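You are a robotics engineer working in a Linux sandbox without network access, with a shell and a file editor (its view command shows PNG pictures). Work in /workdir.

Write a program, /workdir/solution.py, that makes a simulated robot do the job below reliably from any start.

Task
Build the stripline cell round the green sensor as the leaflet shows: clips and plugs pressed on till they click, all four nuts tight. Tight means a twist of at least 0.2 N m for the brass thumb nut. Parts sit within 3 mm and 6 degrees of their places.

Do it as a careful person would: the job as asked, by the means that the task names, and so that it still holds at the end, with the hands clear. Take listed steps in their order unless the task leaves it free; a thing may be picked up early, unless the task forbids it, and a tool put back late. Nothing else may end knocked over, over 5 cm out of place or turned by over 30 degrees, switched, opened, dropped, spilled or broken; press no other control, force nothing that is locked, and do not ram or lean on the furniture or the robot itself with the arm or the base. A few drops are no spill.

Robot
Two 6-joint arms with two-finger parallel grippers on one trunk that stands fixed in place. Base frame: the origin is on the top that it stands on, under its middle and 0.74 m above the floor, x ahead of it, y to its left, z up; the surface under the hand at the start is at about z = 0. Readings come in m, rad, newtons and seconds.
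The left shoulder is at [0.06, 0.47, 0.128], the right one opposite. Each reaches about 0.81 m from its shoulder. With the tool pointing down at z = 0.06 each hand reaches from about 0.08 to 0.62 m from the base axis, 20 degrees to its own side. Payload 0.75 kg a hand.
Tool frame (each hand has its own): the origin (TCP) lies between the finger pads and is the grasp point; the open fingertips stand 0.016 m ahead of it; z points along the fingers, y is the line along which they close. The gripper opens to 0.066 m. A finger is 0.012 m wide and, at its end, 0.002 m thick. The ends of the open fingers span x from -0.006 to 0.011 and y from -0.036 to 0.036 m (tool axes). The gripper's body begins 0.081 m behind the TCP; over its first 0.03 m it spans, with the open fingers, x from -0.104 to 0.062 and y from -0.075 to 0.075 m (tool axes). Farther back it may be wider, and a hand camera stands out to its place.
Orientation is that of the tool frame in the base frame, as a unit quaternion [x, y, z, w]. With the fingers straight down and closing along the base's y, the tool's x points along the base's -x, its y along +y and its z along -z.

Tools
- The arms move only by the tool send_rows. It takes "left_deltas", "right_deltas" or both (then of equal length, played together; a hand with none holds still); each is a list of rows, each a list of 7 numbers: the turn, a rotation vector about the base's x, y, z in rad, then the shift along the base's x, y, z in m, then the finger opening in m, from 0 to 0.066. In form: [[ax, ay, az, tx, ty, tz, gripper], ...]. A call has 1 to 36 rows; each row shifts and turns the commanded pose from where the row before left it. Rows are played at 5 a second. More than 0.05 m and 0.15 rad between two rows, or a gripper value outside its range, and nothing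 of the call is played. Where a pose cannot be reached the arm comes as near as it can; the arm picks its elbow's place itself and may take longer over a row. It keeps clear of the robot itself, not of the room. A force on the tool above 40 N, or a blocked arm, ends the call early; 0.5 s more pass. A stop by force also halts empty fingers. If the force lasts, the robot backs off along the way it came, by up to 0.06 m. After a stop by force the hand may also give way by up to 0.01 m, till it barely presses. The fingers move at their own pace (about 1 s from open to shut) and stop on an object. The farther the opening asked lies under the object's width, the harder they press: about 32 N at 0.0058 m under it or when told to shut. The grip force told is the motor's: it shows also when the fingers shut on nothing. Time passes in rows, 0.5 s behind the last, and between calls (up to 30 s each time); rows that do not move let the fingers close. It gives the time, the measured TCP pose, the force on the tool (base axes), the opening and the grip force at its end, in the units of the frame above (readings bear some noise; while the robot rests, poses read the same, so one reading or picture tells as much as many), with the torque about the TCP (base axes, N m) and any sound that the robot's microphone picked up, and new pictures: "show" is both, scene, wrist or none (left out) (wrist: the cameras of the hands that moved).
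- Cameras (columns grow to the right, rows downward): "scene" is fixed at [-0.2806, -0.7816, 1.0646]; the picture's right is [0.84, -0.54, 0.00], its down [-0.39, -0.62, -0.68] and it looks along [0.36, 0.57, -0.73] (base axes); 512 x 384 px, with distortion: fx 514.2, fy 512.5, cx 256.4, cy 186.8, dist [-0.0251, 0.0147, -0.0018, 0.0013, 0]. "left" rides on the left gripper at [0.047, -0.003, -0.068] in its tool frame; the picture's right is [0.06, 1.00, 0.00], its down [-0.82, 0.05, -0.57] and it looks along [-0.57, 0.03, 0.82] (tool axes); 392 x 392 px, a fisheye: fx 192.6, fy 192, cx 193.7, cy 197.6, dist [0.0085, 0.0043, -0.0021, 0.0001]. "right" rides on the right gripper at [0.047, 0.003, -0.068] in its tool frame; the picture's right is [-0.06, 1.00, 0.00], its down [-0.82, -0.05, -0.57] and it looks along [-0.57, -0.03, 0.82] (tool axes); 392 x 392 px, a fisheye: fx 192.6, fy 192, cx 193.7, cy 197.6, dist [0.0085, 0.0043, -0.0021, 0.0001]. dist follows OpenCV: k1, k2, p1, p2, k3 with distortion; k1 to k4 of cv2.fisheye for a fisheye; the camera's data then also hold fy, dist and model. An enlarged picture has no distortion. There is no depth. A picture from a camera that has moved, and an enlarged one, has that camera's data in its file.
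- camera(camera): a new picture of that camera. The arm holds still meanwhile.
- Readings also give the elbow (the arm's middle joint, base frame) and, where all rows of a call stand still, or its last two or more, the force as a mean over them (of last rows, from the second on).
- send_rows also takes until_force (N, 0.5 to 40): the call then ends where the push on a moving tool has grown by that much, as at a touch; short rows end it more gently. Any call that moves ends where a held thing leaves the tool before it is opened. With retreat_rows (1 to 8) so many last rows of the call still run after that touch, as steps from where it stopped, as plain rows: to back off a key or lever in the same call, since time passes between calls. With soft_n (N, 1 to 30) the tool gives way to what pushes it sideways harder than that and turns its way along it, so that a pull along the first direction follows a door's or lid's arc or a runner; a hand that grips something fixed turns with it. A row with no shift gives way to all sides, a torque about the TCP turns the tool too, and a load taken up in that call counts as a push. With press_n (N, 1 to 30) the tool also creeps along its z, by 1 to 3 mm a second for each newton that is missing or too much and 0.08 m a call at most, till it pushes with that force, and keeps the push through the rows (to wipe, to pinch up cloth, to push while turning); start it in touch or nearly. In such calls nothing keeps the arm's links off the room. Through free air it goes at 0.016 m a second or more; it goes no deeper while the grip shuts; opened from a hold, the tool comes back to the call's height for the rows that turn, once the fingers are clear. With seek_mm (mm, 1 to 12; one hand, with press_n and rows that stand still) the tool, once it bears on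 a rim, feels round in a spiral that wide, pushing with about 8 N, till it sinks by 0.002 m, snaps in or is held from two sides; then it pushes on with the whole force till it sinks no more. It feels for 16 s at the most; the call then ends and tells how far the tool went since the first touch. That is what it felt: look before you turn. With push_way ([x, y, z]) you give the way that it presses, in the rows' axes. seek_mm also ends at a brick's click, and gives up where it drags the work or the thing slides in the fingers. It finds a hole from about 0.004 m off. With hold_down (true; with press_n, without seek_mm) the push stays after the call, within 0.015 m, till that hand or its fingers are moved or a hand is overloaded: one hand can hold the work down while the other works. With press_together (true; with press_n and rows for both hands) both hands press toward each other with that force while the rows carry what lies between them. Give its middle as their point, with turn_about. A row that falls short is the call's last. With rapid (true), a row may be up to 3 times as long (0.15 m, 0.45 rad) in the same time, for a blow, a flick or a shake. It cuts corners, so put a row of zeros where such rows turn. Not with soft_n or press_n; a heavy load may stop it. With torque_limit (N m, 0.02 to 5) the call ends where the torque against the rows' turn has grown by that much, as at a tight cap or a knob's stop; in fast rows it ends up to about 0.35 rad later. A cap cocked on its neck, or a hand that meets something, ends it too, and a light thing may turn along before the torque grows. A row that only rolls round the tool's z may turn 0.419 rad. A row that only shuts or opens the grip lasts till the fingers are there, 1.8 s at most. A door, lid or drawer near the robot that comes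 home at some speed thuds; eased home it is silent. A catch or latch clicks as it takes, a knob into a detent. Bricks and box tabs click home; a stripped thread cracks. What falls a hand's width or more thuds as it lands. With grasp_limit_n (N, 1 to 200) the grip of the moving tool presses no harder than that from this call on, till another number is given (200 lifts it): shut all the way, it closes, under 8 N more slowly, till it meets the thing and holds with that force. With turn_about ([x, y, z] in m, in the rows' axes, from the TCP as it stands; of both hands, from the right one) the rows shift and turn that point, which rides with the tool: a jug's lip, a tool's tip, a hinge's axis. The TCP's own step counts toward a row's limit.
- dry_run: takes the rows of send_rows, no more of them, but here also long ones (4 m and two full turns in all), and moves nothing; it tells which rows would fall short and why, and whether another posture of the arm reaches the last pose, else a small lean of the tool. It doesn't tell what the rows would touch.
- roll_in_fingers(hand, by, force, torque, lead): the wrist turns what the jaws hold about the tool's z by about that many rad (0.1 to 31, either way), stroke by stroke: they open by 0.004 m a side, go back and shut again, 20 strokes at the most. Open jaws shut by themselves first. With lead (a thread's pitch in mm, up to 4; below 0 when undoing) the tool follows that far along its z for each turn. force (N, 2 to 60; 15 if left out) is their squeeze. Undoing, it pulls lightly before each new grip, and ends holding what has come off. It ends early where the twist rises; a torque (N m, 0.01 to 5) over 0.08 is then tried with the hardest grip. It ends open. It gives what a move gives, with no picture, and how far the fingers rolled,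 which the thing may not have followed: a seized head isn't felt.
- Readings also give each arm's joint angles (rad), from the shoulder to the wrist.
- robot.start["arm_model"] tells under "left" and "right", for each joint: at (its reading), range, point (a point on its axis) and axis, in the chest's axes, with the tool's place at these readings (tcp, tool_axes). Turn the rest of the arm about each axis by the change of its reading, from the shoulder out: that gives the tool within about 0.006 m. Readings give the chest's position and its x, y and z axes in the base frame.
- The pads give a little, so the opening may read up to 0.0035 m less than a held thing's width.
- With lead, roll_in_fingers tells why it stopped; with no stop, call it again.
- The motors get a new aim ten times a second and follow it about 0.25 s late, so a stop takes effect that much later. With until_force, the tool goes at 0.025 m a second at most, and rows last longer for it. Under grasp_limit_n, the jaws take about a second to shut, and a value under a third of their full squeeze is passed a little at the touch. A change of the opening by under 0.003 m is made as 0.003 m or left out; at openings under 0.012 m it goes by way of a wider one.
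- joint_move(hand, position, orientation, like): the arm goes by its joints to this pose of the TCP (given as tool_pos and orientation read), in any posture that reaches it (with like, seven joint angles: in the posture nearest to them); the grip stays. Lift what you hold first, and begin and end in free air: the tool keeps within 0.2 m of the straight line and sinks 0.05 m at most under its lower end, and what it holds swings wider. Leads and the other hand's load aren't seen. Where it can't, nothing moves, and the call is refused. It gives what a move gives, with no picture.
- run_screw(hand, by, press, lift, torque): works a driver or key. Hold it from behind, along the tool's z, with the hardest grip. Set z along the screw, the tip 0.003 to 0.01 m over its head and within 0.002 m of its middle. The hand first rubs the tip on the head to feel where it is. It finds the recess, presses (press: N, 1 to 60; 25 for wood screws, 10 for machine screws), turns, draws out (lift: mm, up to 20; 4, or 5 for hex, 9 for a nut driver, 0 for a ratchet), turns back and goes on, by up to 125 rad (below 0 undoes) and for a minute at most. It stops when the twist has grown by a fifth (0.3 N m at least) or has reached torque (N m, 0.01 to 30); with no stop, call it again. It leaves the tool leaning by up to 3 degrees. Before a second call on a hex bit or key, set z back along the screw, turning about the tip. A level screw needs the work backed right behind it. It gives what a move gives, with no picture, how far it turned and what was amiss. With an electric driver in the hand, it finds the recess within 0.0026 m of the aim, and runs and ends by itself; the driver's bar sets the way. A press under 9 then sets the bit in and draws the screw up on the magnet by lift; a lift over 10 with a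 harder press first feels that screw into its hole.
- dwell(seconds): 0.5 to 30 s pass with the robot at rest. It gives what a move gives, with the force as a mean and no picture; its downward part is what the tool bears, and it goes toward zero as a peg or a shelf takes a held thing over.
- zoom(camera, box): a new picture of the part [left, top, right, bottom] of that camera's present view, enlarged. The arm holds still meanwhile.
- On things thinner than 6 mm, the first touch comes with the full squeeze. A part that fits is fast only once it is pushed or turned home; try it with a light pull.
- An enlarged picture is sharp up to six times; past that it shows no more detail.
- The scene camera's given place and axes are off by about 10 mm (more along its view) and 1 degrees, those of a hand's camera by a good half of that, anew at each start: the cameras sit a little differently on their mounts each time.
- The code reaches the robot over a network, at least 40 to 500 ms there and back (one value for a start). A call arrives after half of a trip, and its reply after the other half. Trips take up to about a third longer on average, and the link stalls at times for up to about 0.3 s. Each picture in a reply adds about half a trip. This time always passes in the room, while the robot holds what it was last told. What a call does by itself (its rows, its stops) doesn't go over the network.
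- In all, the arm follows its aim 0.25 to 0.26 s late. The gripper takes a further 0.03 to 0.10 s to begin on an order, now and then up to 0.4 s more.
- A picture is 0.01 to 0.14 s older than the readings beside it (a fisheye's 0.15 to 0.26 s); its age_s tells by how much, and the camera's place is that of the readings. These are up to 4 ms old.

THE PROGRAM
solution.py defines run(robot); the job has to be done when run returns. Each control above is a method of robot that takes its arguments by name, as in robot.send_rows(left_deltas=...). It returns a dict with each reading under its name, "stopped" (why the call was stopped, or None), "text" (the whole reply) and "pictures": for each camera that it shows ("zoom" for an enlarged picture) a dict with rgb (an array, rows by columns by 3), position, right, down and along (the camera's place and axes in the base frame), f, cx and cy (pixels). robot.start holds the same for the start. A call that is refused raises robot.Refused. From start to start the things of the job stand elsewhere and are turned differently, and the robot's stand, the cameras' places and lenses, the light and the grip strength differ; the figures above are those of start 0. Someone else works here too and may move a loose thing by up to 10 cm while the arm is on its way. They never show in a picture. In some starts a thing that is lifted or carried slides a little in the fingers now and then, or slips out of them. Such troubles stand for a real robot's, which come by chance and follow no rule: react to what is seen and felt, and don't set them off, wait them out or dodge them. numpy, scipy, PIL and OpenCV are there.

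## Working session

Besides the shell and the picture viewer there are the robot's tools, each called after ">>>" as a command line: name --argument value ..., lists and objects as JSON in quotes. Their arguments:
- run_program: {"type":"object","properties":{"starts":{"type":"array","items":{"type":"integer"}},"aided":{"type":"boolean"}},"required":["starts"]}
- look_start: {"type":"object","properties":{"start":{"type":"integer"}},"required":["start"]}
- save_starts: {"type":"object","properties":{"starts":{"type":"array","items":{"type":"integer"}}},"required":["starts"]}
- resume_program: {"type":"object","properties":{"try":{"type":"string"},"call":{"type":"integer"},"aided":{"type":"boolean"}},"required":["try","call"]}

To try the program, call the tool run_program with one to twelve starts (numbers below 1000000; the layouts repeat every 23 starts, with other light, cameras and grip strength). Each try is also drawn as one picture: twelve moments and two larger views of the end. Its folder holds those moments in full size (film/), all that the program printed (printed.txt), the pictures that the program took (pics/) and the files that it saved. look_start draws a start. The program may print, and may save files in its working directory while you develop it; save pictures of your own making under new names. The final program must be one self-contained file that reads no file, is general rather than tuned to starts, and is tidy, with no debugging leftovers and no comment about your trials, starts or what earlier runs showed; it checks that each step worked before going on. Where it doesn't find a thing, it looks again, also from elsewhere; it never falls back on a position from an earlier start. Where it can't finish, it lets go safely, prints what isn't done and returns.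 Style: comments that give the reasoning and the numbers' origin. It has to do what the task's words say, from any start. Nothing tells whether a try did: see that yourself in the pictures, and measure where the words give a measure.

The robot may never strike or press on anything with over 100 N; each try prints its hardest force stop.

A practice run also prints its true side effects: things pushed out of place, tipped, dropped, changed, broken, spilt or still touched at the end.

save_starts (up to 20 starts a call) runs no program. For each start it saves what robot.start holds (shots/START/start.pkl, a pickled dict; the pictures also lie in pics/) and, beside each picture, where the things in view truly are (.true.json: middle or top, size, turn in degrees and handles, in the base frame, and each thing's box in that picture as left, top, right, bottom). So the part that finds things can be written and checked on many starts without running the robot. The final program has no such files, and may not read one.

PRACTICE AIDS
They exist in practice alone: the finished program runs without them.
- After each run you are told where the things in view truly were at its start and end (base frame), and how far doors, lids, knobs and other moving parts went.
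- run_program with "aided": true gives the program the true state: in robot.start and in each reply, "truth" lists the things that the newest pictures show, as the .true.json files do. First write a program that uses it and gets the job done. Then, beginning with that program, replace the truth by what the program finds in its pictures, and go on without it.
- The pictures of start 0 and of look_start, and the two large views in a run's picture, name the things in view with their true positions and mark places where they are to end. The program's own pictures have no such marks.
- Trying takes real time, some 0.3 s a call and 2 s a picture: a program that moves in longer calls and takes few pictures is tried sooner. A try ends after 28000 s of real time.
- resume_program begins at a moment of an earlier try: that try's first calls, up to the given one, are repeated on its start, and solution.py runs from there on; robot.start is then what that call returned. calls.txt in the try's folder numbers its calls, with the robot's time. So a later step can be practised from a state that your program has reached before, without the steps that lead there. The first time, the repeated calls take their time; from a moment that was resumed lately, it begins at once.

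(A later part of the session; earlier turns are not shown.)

```bash
cd /workdir && ls && wc -l src/*.py dev/*.py && grep -v "stops so far" runs/036_start1/printed.txt | cut -c1-260 | head -120
```

```text
dev
pics
runs
shots
solution.py
src
start0
tmp
    99 src/10_geom.py
    76 src/20_cam.py
   184 src/30_solids.py
   141 src/35_parts.py
    67 src/38_view.py
   159 src/40_fit.py
    88 src/50_kin.py
   197 src/60_arm.py
   137 src/65_calib.py
   127 src/70_find.py
   174 src/75_bench.py
   142 src/80_plan.py
   119 src/85_job.py
   254 src/87_skills.py
   128 src/90_run.py
  1852 dev/_all.py
    43 dev/cam0.py
    19 dev/col1.py
    34 dev/col2.py
    12 dev/ctl1.py
    15 dev/ctl2.py
    64 dev/dimfit.py
    53 dev/dims.py
    18 dev/e1.py
    26 dev/e2.py
    23 dev/e3.py
    31 dev/e4.py
     5 dev/ed.py
    26 dev/exp_head.py
    14 dev/fing1.py
    69 dev/fing2.py
    58 dev/head.py
    32 dev/kin1.py
    41 dev/kin2.py
    94 dev/lib.py
    16 dev/m1.py
    10 dev/m2.py
    14 dev/m3.py
     5 dev/mk.py
    38 dev/platefit.py
    12 dev/s1.py
    47 dev/spies.py
    17 dev/t1.py
    14 dev/t10.py
    16 dev/t11.py
    15 dev/t12.py
     9 dev/t13.py
    17 dev/t14.py
    12 dev/t15.py
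    13 dev/t16.py
    17 dev/t17.py
    31 dev/t18.py
    22 dev/t19.py
    14 dev/t2.py
    14 dev/t20.py
    13 dev/t21.py
    15 dev/t22.py
    20 dev/t23.py
    14 dev/t24.py
     8 dev/t25.py
     9 dev/t26.py
    17 dev/t27.py
     9 dev/t28.py
    23 dev/t29.py
     5 dev/t3.py
    10 dev/t30.py
     6 dev/t31.py
    23 dev/t32.py
    27 dev/t4.py
    11 dev/t5.py
    14 dev/t6.py
    20 dev/t7.py
    24 dev/t8.py
    20 dev/t9.py
    21 dev/x0.py
    26 dev/x1.py
    24 dev/x2.py
    10 dev/x3.py
    15 dev/x4.py
  5358 total
[346] CP nut0 485 0
[349]   seen nut r [ 0.3  0.6 -0.1  0.2  0.7] 0.63 U 1.41
[349] take nut r direct 0.07 0 0 [0.478, -0.298, 0.01]
[355]   held [ 0.7  0.2 -0.6  0.2] [0.55, 0.55] w 24.8
[356]   trim [ 1.1 -0.6 -0.2  0.2  0.1 -0.2] 0.7
[358]     at [ 0.4 -0.2  7.4] [3.4 2.4 6.2]
[363]   seen nut r [ 0.3 -0.6  0.6 -0.2  0.1] 0.64 U 94.04
[367]   trim [-0.  -0.1 -0.1  0.   0.2 -0. ] 0.73
[402] screw [ 0.34 -0.07] 20.08 [0.21, 0.14, -0.08, -0.09, 0.0, -0.05, 0.38, 0.39]
[402] CP nut1 568 165
[405]   seen nut r [-0.9  0.1 -0.2  0.2  0.4] 0.59 U 1.28
[405] take nut r direct 0.08 0 0 [0.41, -0.264, 0.01]
[413]   held [ 1.  -0.  -0.2 -0.2] [0.54, 0.54] w 23.8
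[414]   trim [-0.5 -1.2 -3.7  0.6  0.1  0.8] 0.27
[418]     at [-0.5 -0.4  9.1] [2.2 4.4 8.9]
[419]     at [-0.4 -0.2  9.1] [ 1.7  3.5 10.9]
[420]     at [-0.2 -0.2  9. ] [ 1.   3.4 11.5]
[425]   seen nut r NONE
[429]   trim [ 3.4  0.5 -1.3  0.3 -0.3  1.1] 0.5
[432] screw [ 0.23 -0.08] None []
Trouble: the fingers did not get the nut
[432] TROUBLE above
[439]   trim [ 2.7  2.2 -2.   0.3  0.2  0.2] 0.48
[442] screw [ 0.23 -0.08] None []
Trouble: the right arm stopped: stopped in row 3 (right hand): the force on the tool passed its limit at 43 N (the readings are from after the stop); the commanded pose is now the measured one
[442] TROUBLE above
[448]   trim [-0.   1.  -2.1  0.3  0.2  0.9] 0.44
[451] screw [ 0.23 -0.08] None []
Trouble: the fingers did not get the nut
[451] TROUBLE above
[458]   trim [ 2.9  2.4 -1.2  0.3  0.   0.6] 0.49
[460] screw [ 0.23 -0.08] None []
Trouble: the fingers did not get the nut
[460] TROUBLE above
[467]   trim [ 2.1  2.6 -1.9  0.2  0.3 -0. ] 0.5
[469] screw [ 0.23 -0.08] None []
Trouble: the fingers did not get the nut
[469] TROUBLE above
Traceback (most recent call last):
  File "solution.py", line 2206, in run
    W.build(); W.clear_off()
    ~~~~~~~^^
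  File "solution.py", line 2062, in build
    self.persist(self.screw, part)
    ~~~~~~~~~~~~^^^^^^^^^^^^^^^^^^
  File "solution.py", line 1979, in persist
    return step(*arguments)
  File "solution.py", line 2178, in screw
    try: t=_screw(W,n); return t
           ~~~~~~^^^^^
  File "solution.py", line 1939, in screw
    self.grip(arm, nut, pose)
    ~~~~~~~~~^^^^^^^^^^^^^^^^
  File "solution.py", line 1796, in grip
    raise Trouble(f"the fingers did not get the {part.kind.name}")
<run_path>.Trouble: the fingers did not get the nut
```

```bash
cd /workdir && cat src/10_geom.py src/20_cam.py src/30_solids.py src/35_parts.py
```

```text
import contextlib
import copy
import functools
import itertools
import re

import numpy as np
import cv2
from scipy import ndimage
from scipy.spatial import ConvexHull
from scipy.spatial.transform import Rotation


# ---------------------------------------------------------------------------------------------
# Poses are 4 x 4 matrices, alone or stacked. Lengths are in metres and angles in radians.

X, Y, Z = np.eye(3)
MM, DEG = 0.001, np.pi / 180
AROUND = np.vstack([np.eye(3), -np.eye(3)])
norm = np.linalg.norm


def unit(v):
    v = np.asarray(v, float)
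    return v / np.maximum(norm(v, axis=-1, keepdims=True), 1e-12)


def turn(vector):
    return Rotation.from_rotvec(np.array(vector, float).reshape(-1, 3)).as_matrix().reshape(np.shape(vector) + (3,))


def about(axis, angle):
    return turn(np.multiply.outer(angle, axis))


def frame(R=np.eye(3), p=np.zeros(3)):
    T = np.zeros(np.broadcast_shapes(np.shape(R)[:-2], np.shape(p)[:-1]) + (4, 4))
    T[..., :3, :3], T[..., :3, 3], T[..., 3, 3] = R, p, 1
    return T


def flat(x, y, z=0.0, yaw=0.0):
    return frame(about(Z, yaw), [x, y, z])


def inverse(T):
    back = np.swapaxes(T[..., :3, :3], -1, -2)
    return frame(back, -(back @ T[..., :3, 3:])[..., 0])


def apply(T, points):
    shift = T[..., None, :3, 3] if T.ndim > 2 else T[:3, 3]
    return np.asarray(points, float) @ np.swapaxes(T[..., :3, :3], -1, -2) + shift


def shifted(T, step):
    return frame(T[..., :3, :3], T[..., :3, 3] + step)


def nudged(T, step):
    """T moved by (shift, rotation vector about its own origin), both in the outer frame's axes."""
    return frame(turn(step[..., 3:]) @ T[..., :3, :3], T[..., :3, 3] + step[..., :3])


def gap(A, B):
    """The step for which nudged(B, step) is A."""
    R = A[..., :3, :3] @ np.swapaxes(B[..., :3, :3], -1, -2)
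    return np.concatenate([A[..., :3, 3] - B[..., :3, 3], Rotation.from_matrix(R).as_rotvec()], -1)


def yaw_of(T):
    return np.arctan2(T[1, 0], T[0, 0])


def wrap(angle, period=2 * np.pi):
    return (angle + period / 2) % period - period / 2


def angle_between(a, b):
    return np.arctan2(norm(np.cross(a, b), axis=-1), np.sum(np.multiply(a, b), -1))


def swing(a, b):
    """The shortest rotation that takes direction a to direction b."""
    axis = np.cross(unit(a), unit(b))
    if norm(axis) < 1e-9:
        axis = np.cross(a, [0.6, 0.8, 0.01])
    return about(unit(axis), angle_between(a, b))


def certainty(*sigmas):
    """Information matrix of independent errors."""
    return np.diag(1 / np.hstack(sigmas) ** 2)


def derivative(function, x, h=1e-6):
    """The function's value at x and its Jacobian there."""
    value = function(x)
    return value, np.stack([(function(x + h * e) - value) / h for e in np.eye(len(x))], -1)


def told_pose(data):
    """Where a picture's data say that its camera was."""
    u, _, vt = np.linalg.svd(np.array([data["right"], data["down"], data["along"]], float).T)
    return frame(u @ vt, data["position"])


class Picture:
    """One picture with its lens. Points are given in the camera's own axes (right, down, along)."""

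    def __init__(self, data):
        self.rgb = data["rgb"]
        self.f = np.array([data["f"], data.get("fy", data["f"])], float)
        self.c = np.array([data["cx"], data["cy"]], float)
        self.model = data.get("model")
        self.dist = data.get("dist")
        self.size = np.array(self.rgb.shape[1::-1])
        smooth = cv2.GaussianBlur(self.rgb.astype(np.float32), (0, 0), 0.7)
        self.soft = np.sqrt(smooth + 4)                  # the root evens out the grain of dark and bright things
        # Red and blue against green, and green itself. In logarithms, exposure and colour cast only shift these;
        # the 12 keeps the grain of black things from counting as colour.
        self.hue = np.log(smooth + 12) @ np.float32([[1, 0, 0], [-1, -1, 1], [0, 1, 0]])

    @property
    def grid(self):
        return np.indices(self.size[::-1])[::-1].transpose(1, 2, 0)

    def _bend(self, t):
        k, t2 = self.dist, t * t
        return 1 + t2 * (k[0] + t2 * (k[1] + t2 * (k[2] + t2 * k[3])))

    def _radial(self, x):
        k1, k2, p1, p2, k3 = self.dist
        a, b = x[..., 0], x[..., 1]
        r2 = np.minimum(a * a + b * b, 2.0)
        g = 1 + r2 * (k1 + r2 * (k2 + r2 * k3))
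        return np.stack([a * g + 2 * p1 * a * b + p2 * (r2 + 2 * a * a),
                         b * g + p1 * (r2 + 2 * b * b) + 2 * p2 * a * b], -1)

    def pixel(self, q):
        if self.model == "fisheye":
            r = np.hypot(q[..., 0], q[..., 1]) + 1e-12
            t = np.minimum(np.arctan2(r, q[..., 2]), 1.7)
            x = q[..., :2] * (t * self._bend(t) / r)[..., None]
        else:
            x = q[..., :2] / np.maximum(q[..., 2:], 1e-4)
            if self.model == "radial":
                x = self._radial(x)
        return x * self.f + self.c

    def ray(self, uv):
        x = (np.asarray(uv, float) - self.c) / self.f
        if self.model == "fisheye":
            bent = norm(x, axis=-1) + 1e-12
            t = bent
            for _ in range(5):
                t = bent / self._bend(t)
            return np.concatenate([x * (np.sin(t) / bent)[..., None], np.cos(t)[..., None]], -1)
        if self.model == "radial":
            seen = x
            for _ in range(5):
                x = x + seen - self._radial(x)
        return unit(np.concatenate([x, np.ones_like(x[..., :1])], -1))

    def shows(self, uv, margin=3):
        inside = np.all((uv >= margin) & (uv <= self.size - 1 - margin), axis=-1)
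        if self.model == "fisheye":                      # the corners lie outside the image circle
            inside &= norm(uv - self.c, axis=-1) < 205 - margin
        return inside

    def sample(self, layer, uv):
        uv = np.clip(uv, -10, 2000).astype(np.float32)
        grid = uv.reshape(uv.shape[0], -1, 2)
        out = cv2.remap(layer, grid[..., 0], grid[..., 1], cv2.INTER_LINEAR, borderMode=cv2.BORDER_REPLICATE)
        return out.reshape(uv.shape[:-1] + layer.shape[2:])


# Each material's typical look (8-bit RGB), then the mean and spread of its hue less that of the blue bench top.
LOOKS = dict(table=((72, 110, 165), (0.01, -0.01, -0.05), (0.05, 0.05, 0.25)),
             grey=((185, 192, 198), (0.26, -0.28, 0.33), (0.07, 0.09, 0.3)),
             black=((30, 32, 36), (0.22, -0.2, -0.9), (0.1, 0.11, 0.35)),
             wood=((185, 165, 120), (0.4, -0.56, 0.33), (0.04, 0.05, 0.2)),
             brass=((175, 140, 45), (0.46, -0.92, 0.2), (0.07, 0.14, 0.35)),
             copper=((215, 125, 70), (0.7, -0.68, 0), (0.08, 0.12, 0.3)),
             green=((50, 160, 85), (-0.45, -0.72, 0.25), (0.15, 0.12, 0.35)),
             red=((200, 45, 45), (1.27, -0.35, -0.5), (0.25, 0.1, 0.4)),
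             blue=((40, 90, 205), (-0.23, 0.26, -0.05), (0.08, 0.07, 0.35)))
MATERIALS = list(LOOKS) + ["steel"]                      # polished steel has no look of its own
TABLE, GREY, BLACK, WOOD, STEEL = 0, 1, 2, 3, len(LOOKS)
TONES, HUES, HUE_SPREADS = (np.float32(column) for column in zip(*LOOKS.values()))
TONES = np.sqrt(np.vstack([TONES, TONES[GREY]]) + 4)


def spaced(length, step, least=2):
    n = max(least, int(round(length / step)))
    return (np.arange(n) + 0.5) / n


def edge(points, tangent, face, other, eye, bevel=0.0):
    """Rows of (point, tangent, outward direction, point without bevel) along the edge between two faces."""
    outward, shown = unit(face + other), points
    if bevel:
        core = points - bevel * (face + other)
        across = unit(np.cross(tangent, core - eye))
        shown = core + bevel * across * np.sign(np.sum(across * outward, -1, keepdims=True))
    return np.hstack(np.broadcast_arrays(shown, tangent, outward, points))


class Convex:
    """A convex solid, given by its corners. It hides what lies behind it, and shows no edges."""

    def __init__(self, colour, corners):
        self.colour = MATERIALS.index(colour)
        self.corners = np.asarray(corners, float)
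        self.planes = np.unique(ConvexHull(self.corners).equations.round(9), axis=0)

    def hit(self, eye, rays):
        """How far along each ray the solid begins (inf for a miss)."""
        toward = rays @ self.planes[:, :3].T
        toward = np.where(np.abs(toward) < 1e-12, 1e-12, toward)
        t = -(self.planes[:, :3] @ eye + self.planes[:, 3]) / toward
        enter = np.where(toward < 0, t, -np.inf).max(-1)
        leave = np.where(toward > 0, t, np.inf).min(-1)
        return np.where((enter < leave) & (enter > 0), enter, np.inf)

    def edges(self, eye, step):
        return []


class Slab(Convex):
    """A convex outline (counterclockwise) drawn up from z0 to z1."""

    def __init__(self, colour, outline, z0, z1, foot=True, bevel=0.0):
        self.outline, self.z0, self.z1, self.foot, self.bevel = np.asarray(outline, float), z0, z1, foot, bevel
        super().__init__(colour, [[x, y, z] for x, y in self.outline for z in (z0, z1)])

    def edges(self, eye, step):
        found = []
        ring = np.c_[self.outline, np.zeros(len(self.outline))]
        along = unit(np.roll(ring, -1, 0) - ring)
        outward = np.cross(along, Z)
        facing = np.einsum("ij,ij->i", eye - ring, outward) > 0

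        def line(a, b, faces, seen):
            if seen[0] ^ seen[1] or (seen[0] and not self.bevel):      # a rounded edge shows only in outline
                length = norm(b - a) - 2 * self.bevel
                points = a + unit(b - a) * (self.bevel + length * spaced(length, step, 1)[:, None])
                found.append(edge(points, unit(b - a), *faces, eye, self.bevel))
        for i, (a, b) in enumerate(zip(ring, np.roll(ring, -1, 0))):
            line(a + Z * self.z1, b + Z * self.z1, (outward[i], Z), (facing[i], eye[2] > self.z1))
            if self.foot:
                line(a + Z * self.z0, b + Z * self.z0, (outward[i], -Z), (facing[i], eye[2] < self.z0))
            if facing[i] != facing[i - 1] and self.z1 - self.z0 > 2 * step:
                line(a + Z * self.z0, a + Z * self.z1, (outward[i], outward[i - 1]), (True, False))
        return found


def box(colour, x0, x1, y0, y1, z0, z1, **options):
    return Slab(colour, [(x0, y0), (x1, y0), (x1, y1), (x0, y1)], z0, z1, **options)


class Round:
    """An upright cylinder; with z0 equal to z1, a flat disc (a painted ring, the mouth of a hole)."""

    def __init__(self, colour, radius, z0, z1, x=0.0, y=0.0, foot=True, bevel=0.0):
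        self.colour = MATERIALS.index(colour)
        self.radius, self.z0, self.z1, self.at = radius, z0, z1, np.array([x, y, 0.0])
        self.foot, self.bevel = foot, bevel
        ring = [(np.cos(a), np.sin(a)) for a in np.arange(12) * np.pi / 6]
        self.corners = np.array([[x + radius * c, y + radius * s, z] for c, s in ring for z in (z0, z1)])

    def hit(self, eye, rays):
        e = eye - self.at
        a = rays[..., 0] ** 2 + rays[..., 1] ** 2 + 1e-15
        b = rays[..., 0] * e[0] + rays[..., 1] * e[1]
        square = b * b - a * (e[0] ** 2 + e[1] ** 2 - self.radius ** 2)
        root = np.sqrt(np.maximum(square, 0))
        dz = np.where(np.abs(rays[..., 2]) < 1e-12, 1e-12, rays[..., 2])
        t0, t1 = (self.z0 - 2e-5 - e[2]) / dz, (self.z1 + 2e-5 - e[2]) / dz
        enter = np.maximum((-b - root) / a, np.minimum(t0, t1))
        leave = np.minimum((-b + root) / a, np.maximum(t0, t1))
        return np.where((square > 0) & (enter < leave) & (enter > 0), enter, np.inf)

    def edges(self, eye, step):
        e = eye - self.at
        a = 2 * np.pi * spaced(2 * np.pi * self.radius, step, 8)
        out = np.c_[np.cos(a), np.sin(a), 0 * a]
        side_seen = out @ e > self.radius

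        def rim(chosen, z, up, bevel=0.0):
            o = out[chosen]
            return edge(self.at + self.radius * o + Z * z, np.cross(Z, o), o, Z * up, eye, bevel)
        if self.z0 == self.z1:
            return [rim(a > 0, self.z0, np.sign(e[2] - self.z0))]
        top_seen = e[2] > self.z1
        found = [rim(side_seen ^ top_seen if self.bevel else side_seen | top_seen, self.z1, 1, self.bevel)]
        if self.foot:
            found.append(rim(side_seen | (e[2] < self.z0), self.z0, -1))
        far = np.hypot(e[0], e[1])
        if far > 1.2 * self.radius:
            length = self.z1 - self.z0 - self.bevel
            for side in (-1, 1):
                o = about(Z, side * np.arccos(self.radius / far)) @ (e * [1, 1, 0]) / far
                points = self.at + self.radius * o + Z * (self.z0 + length * spaced(length, step)[:, None])
                found.append(edge(points, Z, o, o, eye))
        return found


class Body:
    """Solids that share a pose."""

    def __init__(self, solids, pose):
        self.solids, self.pose = solids, pose
        self.own_corners = np.vstack([solid.corners for solid in solids])
        self.own_middle = (self.own_corners.min(0) + self.own_corners.max(0)) / 2
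        self.radius = 1.04 * norm(self.own_corners - self.own_middle, axis=1).max()

    @property
    def at(self):
        return self.pose[:3, 3]

    @property
    def middle(self):
        return apply(self.pose, self.own_middle)

    @property
    def corners(self):
        return apply(self.pose, self.own_corners)

    def moved(self, pose):
        twin = copy.copy(self)
        twin.pose = pose
        return twin

    def edges(self, eye, step):
        """Edge samples in the outer frame: points, tangents, outward directions, and the sharp edges' points."""
        own = apply(inverse(self.pose), eye)
        rows = np.vstack([row for solid in self.solids for row in solid.edges(own, step)])
        R = self.pose[:3, :3]
        return apply(self.pose, rows[:, :3]), rows[:, 3:6] @ R.T, rows[:, 6:9] @ R.T, apply(self.pose, rows[:, 9:])


def cast(bodies, eye, rays):
    """Distance, material and index of the body that each ray meets first (-1: none)."""
    depth = np.full(rays.shape[:-1], np.inf)
    material = np.zeros(rays.shape[:-1], int)
    which = np.full(rays.shape[:-1], -1)
    for i, body in enumerate(bodies):
        toward = body.middle - eye
        spare = toward @ toward - body.radius ** 2
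        near = rays @ toward > (np.sqrt(spare) if spare > 0 else -np.inf)
        if near.any():
            own_eye, own_rays = apply(inverse(body.pose), eye), rays[near] @ body.pose[:3, :3]
            hits = np.array([solid.hit(own_eye, own_rays) for solid in body.solids])
            first = hits.min(0) < depth[near]
            near[near] = first
            depth[near], which[near] = hits.min(0)[first], i
            material[near] = np.array([solid.colour for solid in body.solids])[hits.argmin(0)[first]]
    return depth, material, which


# ---------------------------------------------------------------------------------------------
# The kit and the hand. Their measures (in mm) were taken from enlarged pictures.

def rod(colour, radius, z0, z1, x=0, y=0, bevel=0, **options):
    return Round(colour, *np.array([radius, z0, z1, x, y]) * MM, bevel=bevel * MM, **options)


def block(colour, xs, ys, zs, bevel=0, **options):
    return box(colour, *np.r_[sorted(xs), sorted(ys), sorted(zs)] * MM, bevel=bevel * MM, **options)


def hole(radius, z, x=0, y=0):
    """The mouth of a hole: a dark disc just off the face that it is in."""
    z += 0.05 if z > 0 else -0.05
    return rod("black", radius, z, z, x, y)


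def surface(solids, step):
    """Points all over the solids, about `step` apart."""
    points = []
    for solid in solids:
        for triangle in solid.corners[ConvexHull(solid.corners).simplices]:
            n = int(2 * np.ptp(triangle, axis=0).max() / step) + 1
            points.append(np.array([(a, b, n - a - b) for a in range(n + 1) for b in range(n + 1 - a)]) / n @ triangle)
    points = np.vstack(points)
    sparse = points[np.unique(points // step, axis=0, return_index=True)[1]]
    return np.vstack([sparse] + [solid.corners for solid in solids])


# The plate's frame has x across the plate, y along it toward the blue jack, and its origin on the top face.
PLATE_TOP = 12 * MM
JACK_Y, PIN_Y, STUD_X, STUD_Y = 140, 90, 56, 52
JACK_H, PIN_H, STUD_H = 12.5, 45, 88
SIGNS = (1, -1)
PINS = [(0, s * PIN_Y) for s in SIGNS]
STUDS = [(u * STUD_X, s * STUD_Y) for s in SIGNS for u in SIGNS]

PLATE = [block("grey", (-75, 75), (-165, 165), (-8, 0), foot=False)]
PLATE += [rod("grey", 3, 0, STUD_H, x, y, bevel=1.5) for x, y in STUDS]
for s, colour in zip(SIGNS, ("blue", "red")):
    PLATE += [rod(colour, 16, 0.7, 0.7, 0, s * JACK_Y), rod("grey", 9, 0, JACK_H, 0, s * JACK_Y, foot=False),
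              hole(4, JACK_H, 0, s * JACK_Y), rod("brass", 3, 0, PIN_H, 0, s * PIN_Y, bevel=1.2),
              block("grey", (-22.3, 22.3), (s * 29.5, s * 32.3), (0, 5), foot=False)]
    PLATE += [block("grey", (u * 19.5, u * 22.3), (s * 12, s * 29.5), (0, 5), foot=False) for u in SIGNS]

UPRIGHT, INVERTED, LYING = np.eye(3), about(Y, np.pi), about(Y, np.pi / 2)


class Kind:
    """A sort of part. Its frame stands on the face that it is seated on, with z up as it is built in.

    The pads close on its `width`, `hold` above that face. `rests` are the ways in which it can lie loose.
    `seats` are its places on the plate. It first meets its pin, stud or socket `entry` above them, and
    goes down freely till it is `proud` above them; from there it has to be pressed or screwed.
    """

    def __init__(self, name, colour, solids, width, hold, rests, seats, entry, proud=0):
        self.name, self.colour, self.solids, self.rests = name, MATERIALS.index(colour), solids, rests
        self.width, self.hold, self.entry, self.proud = np.array([width, hold, entry, proud]) * MM
        self.seats = [frame(p=np.array(seat) * MM) for seat in seats]
        self.round = isinstance(solids[0], Round)
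        self.points = surface([solid for solid in solids if solid.z1 > solid.z0], 8 * MM)
        self.large = np.ptp(solids[0].corners) > 0.15


def tube(radius, length, bore):
    return [rod("grey", radius, 0, length), hole(bore, 0), hole(bore, length)]


def plug(colour, length, y):
    solids = [rod(colour, 8.3, 11, length, bevel=1.5, foot=False), rod("steel", 9.2, 0, 11), rod("steel", 3.1, -8.3, 0)]
    return Kind(f"{colour} plug", colour, solids, 16.6, 20, ANY_WAY, [(0, y, JACK_H)], 8.3, 2)


ANY_WAY = [UPRIGHT, LYING, INVERTED]
STRIP_OUTLINE = np.array([(10, -100), (24, -60), (24, 60), (10, 100), (-10, 100), (-24, 60), (-24, -60), (-10, -100)])
SENSOR = Kind("sensor", "green", [block("green", (-18, 18), (-28, 28), (0, 18), bevel=2)],
              36, 12, [UPRIGHT], [(0, 0, 0)], 5)
INSULATOR = Kind("insulator", "grey", tube(10, 34, 3.25),
                 20, 22, [UPRIGHT, LYING], [(x, y, 0) for x, y in PINS], PIN_H)
STRIP = Kind("strip", "copper", [Slab("copper", STRIP_OUTLINE * MM, 0, 2 * MM)] + [hole(3.4, 2, x, y) for x, y in PINS],
             48, 1.5, [UPRIGHT], [(0, 0, 34)], PIN_H - 34)
CLIP = Kind("clip", "black", [rod("black", 8, 0, 15, bevel=2), hole(3.1, 0)],
            16, 8.5, ANY_WAY, [(x, y, 36) for x, y in PINS], PIN_H - 36, 1.5)
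PILLAR = Kind("pillar", "grey", tube(9, 72, 3.4),
              18, 58, [UPRIGHT, LYING], [(x, y, 0) for x, y in STUDS], STUD_H)
ROOF = Kind("roof", "black", [block("grey", (-70, 70), (-100, 100), (0, 3)),
                              block("black", (-8.5, 8.5), (-24.5, 24.5), (3, 27), bevel=2)]
            + [hole(3.5, 3, x, y) for x, y in STUDS], 17, 14, [UPRIGHT], [(0, 0, 72)], STUD_H - 72)
NUT = Kind("nut", "brass", [rod("brass", 12.75, 6, 17), rod("brass", 8, 0, 6), hole(3.3, 0), hole(3.3, 17)],
           25.5, 11, ANY_WAY, [(x, y, 75) for x, y in STUDS], STUD_H - 75, 6.5)
BLUE_PLUG, RED_PLUG = plug("blue", 40, JACK_Y), plug("red", 30, -JACK_Y)
PLUGS = [BLUE_PLUG, RED_PLUG]
STEPS = [SENSOR, INSULATOR, STRIP, CLIP, PILLAR, ROOF, NUT, *PLUGS]       # the leaflet's order
# This grey block is no part of the cell, but unless it is known it can be taken for pillars on their sides.
HOLDER = Kind("holder", "grey", [block("grey", (-18, 18), (-45, 45), (0, 12))] + [hole(3.7, 12, 0, s * 25) for s in SIGNS],
              36, 0, [UPRIGHT], [(0, 0, 0)], 0)
PEG = [rod("grey", 3, 0, 28)]                            # what a pillar stands on in its rack

# A finger's corners in the tool frame, with y counted from the tip of its pad: its end, its root and its carriage.
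FINGER = [np.array([(-1.5, 0, 16), (6, 0, 16), (8.5, 1.6, 16), (-1.5, 2, 16),
                    (-25.5, 6.7, -50), (-25.5, 26, -45), (21, 26, -45), (21, 6.7, -50), (16.6, 19.8, -25)]) * MM,
          block("black", (-28, 28), (7, 26), (-50, -45)).corners, block("black", (-18, 18), (7, 26), (-81, -45)).corners]
# The rest of the hand: its rail, its motor, and a camera on either side.
PALM = [block("black", *sides) for sides in (((-22, 22), (-72, 72), (-103, -81)), ((-30, 30), (-20, 20), (-135, -100)),
                                             ((-104, -55), (-21, 21), (-140, -100)), ((20, 62), (-8, 8), (-100, -81)),
                                             ((43, 62), (-8, 8), (-88, -66)))]


@functools.lru_cache(None)
def fingers(width):
    """Both fingers at this opening (mm), 0.7 mm thicker all round: no edge that near to them can be trusted."""
    skin = 0.7 * MM * AROUND
    return [Convex("black", ((corners[:, None] + skin).reshape(-1, 3) + Y * width * MM / 2) * [1, s, 1])
            for corners in FINGER for s in SIGNS]


FINGER_POINTS = surface([Convex("black", FINGER[0])], 5 * MM)
CARRIAGE_POINTS = surface([Convex("black", corners) for corners in FINGER[1:]], 10 * MM)
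PALM_POINTS = surface(PALM, 10 * MM)


def hand_points(opening):
    """Points on the fingers, and on the rest of the hand."""
    slim, bulky = (np.vstack([(points + Y * opening / 2) * [1, s, 1] for s in SIGNS])
                   for points in (FINGER_POINTS, CARRIAGE_POINTS))
    return slim, np.vstack([bulky, PALM_POINTS])


# The robot's own fixed parts: the camera mast, whose pole leans back, and the arms' feet.
STAND = [Body([rod("grey", 50, 0, 48), rod("black", 38, 48, 105)], frame()),
         Body([rod("black", 23, z, z + 25) for z in range(0, 400, 25)], frame(about(Y, -20 * DEG), [0, 0, 0.09]))]
STAND += [Body([rod("black", 105, 0, 15), rod("black", 68, 15, 170), block("black", (-200, 0), (-50, 50), (0, 70))],
               flat(0.06, s * 0.47)) for s in SIGNS]

# The leaflet is an A3 sheet that leans back on a wedge; the bench's back wall stands just behind it.
EASEL = [Convex("grey", [(x, y, z) for x, z in ((-0.006, 0), (0.15, 0), (0.135, 0.265)) for y in (-0.213, 0.213)])]
WALL = [block("grey", (160, 400), (-700, 700), (0, 700))]
LEAFLET_LEAN = frame(about(Y, -62.5 * DEG))
```

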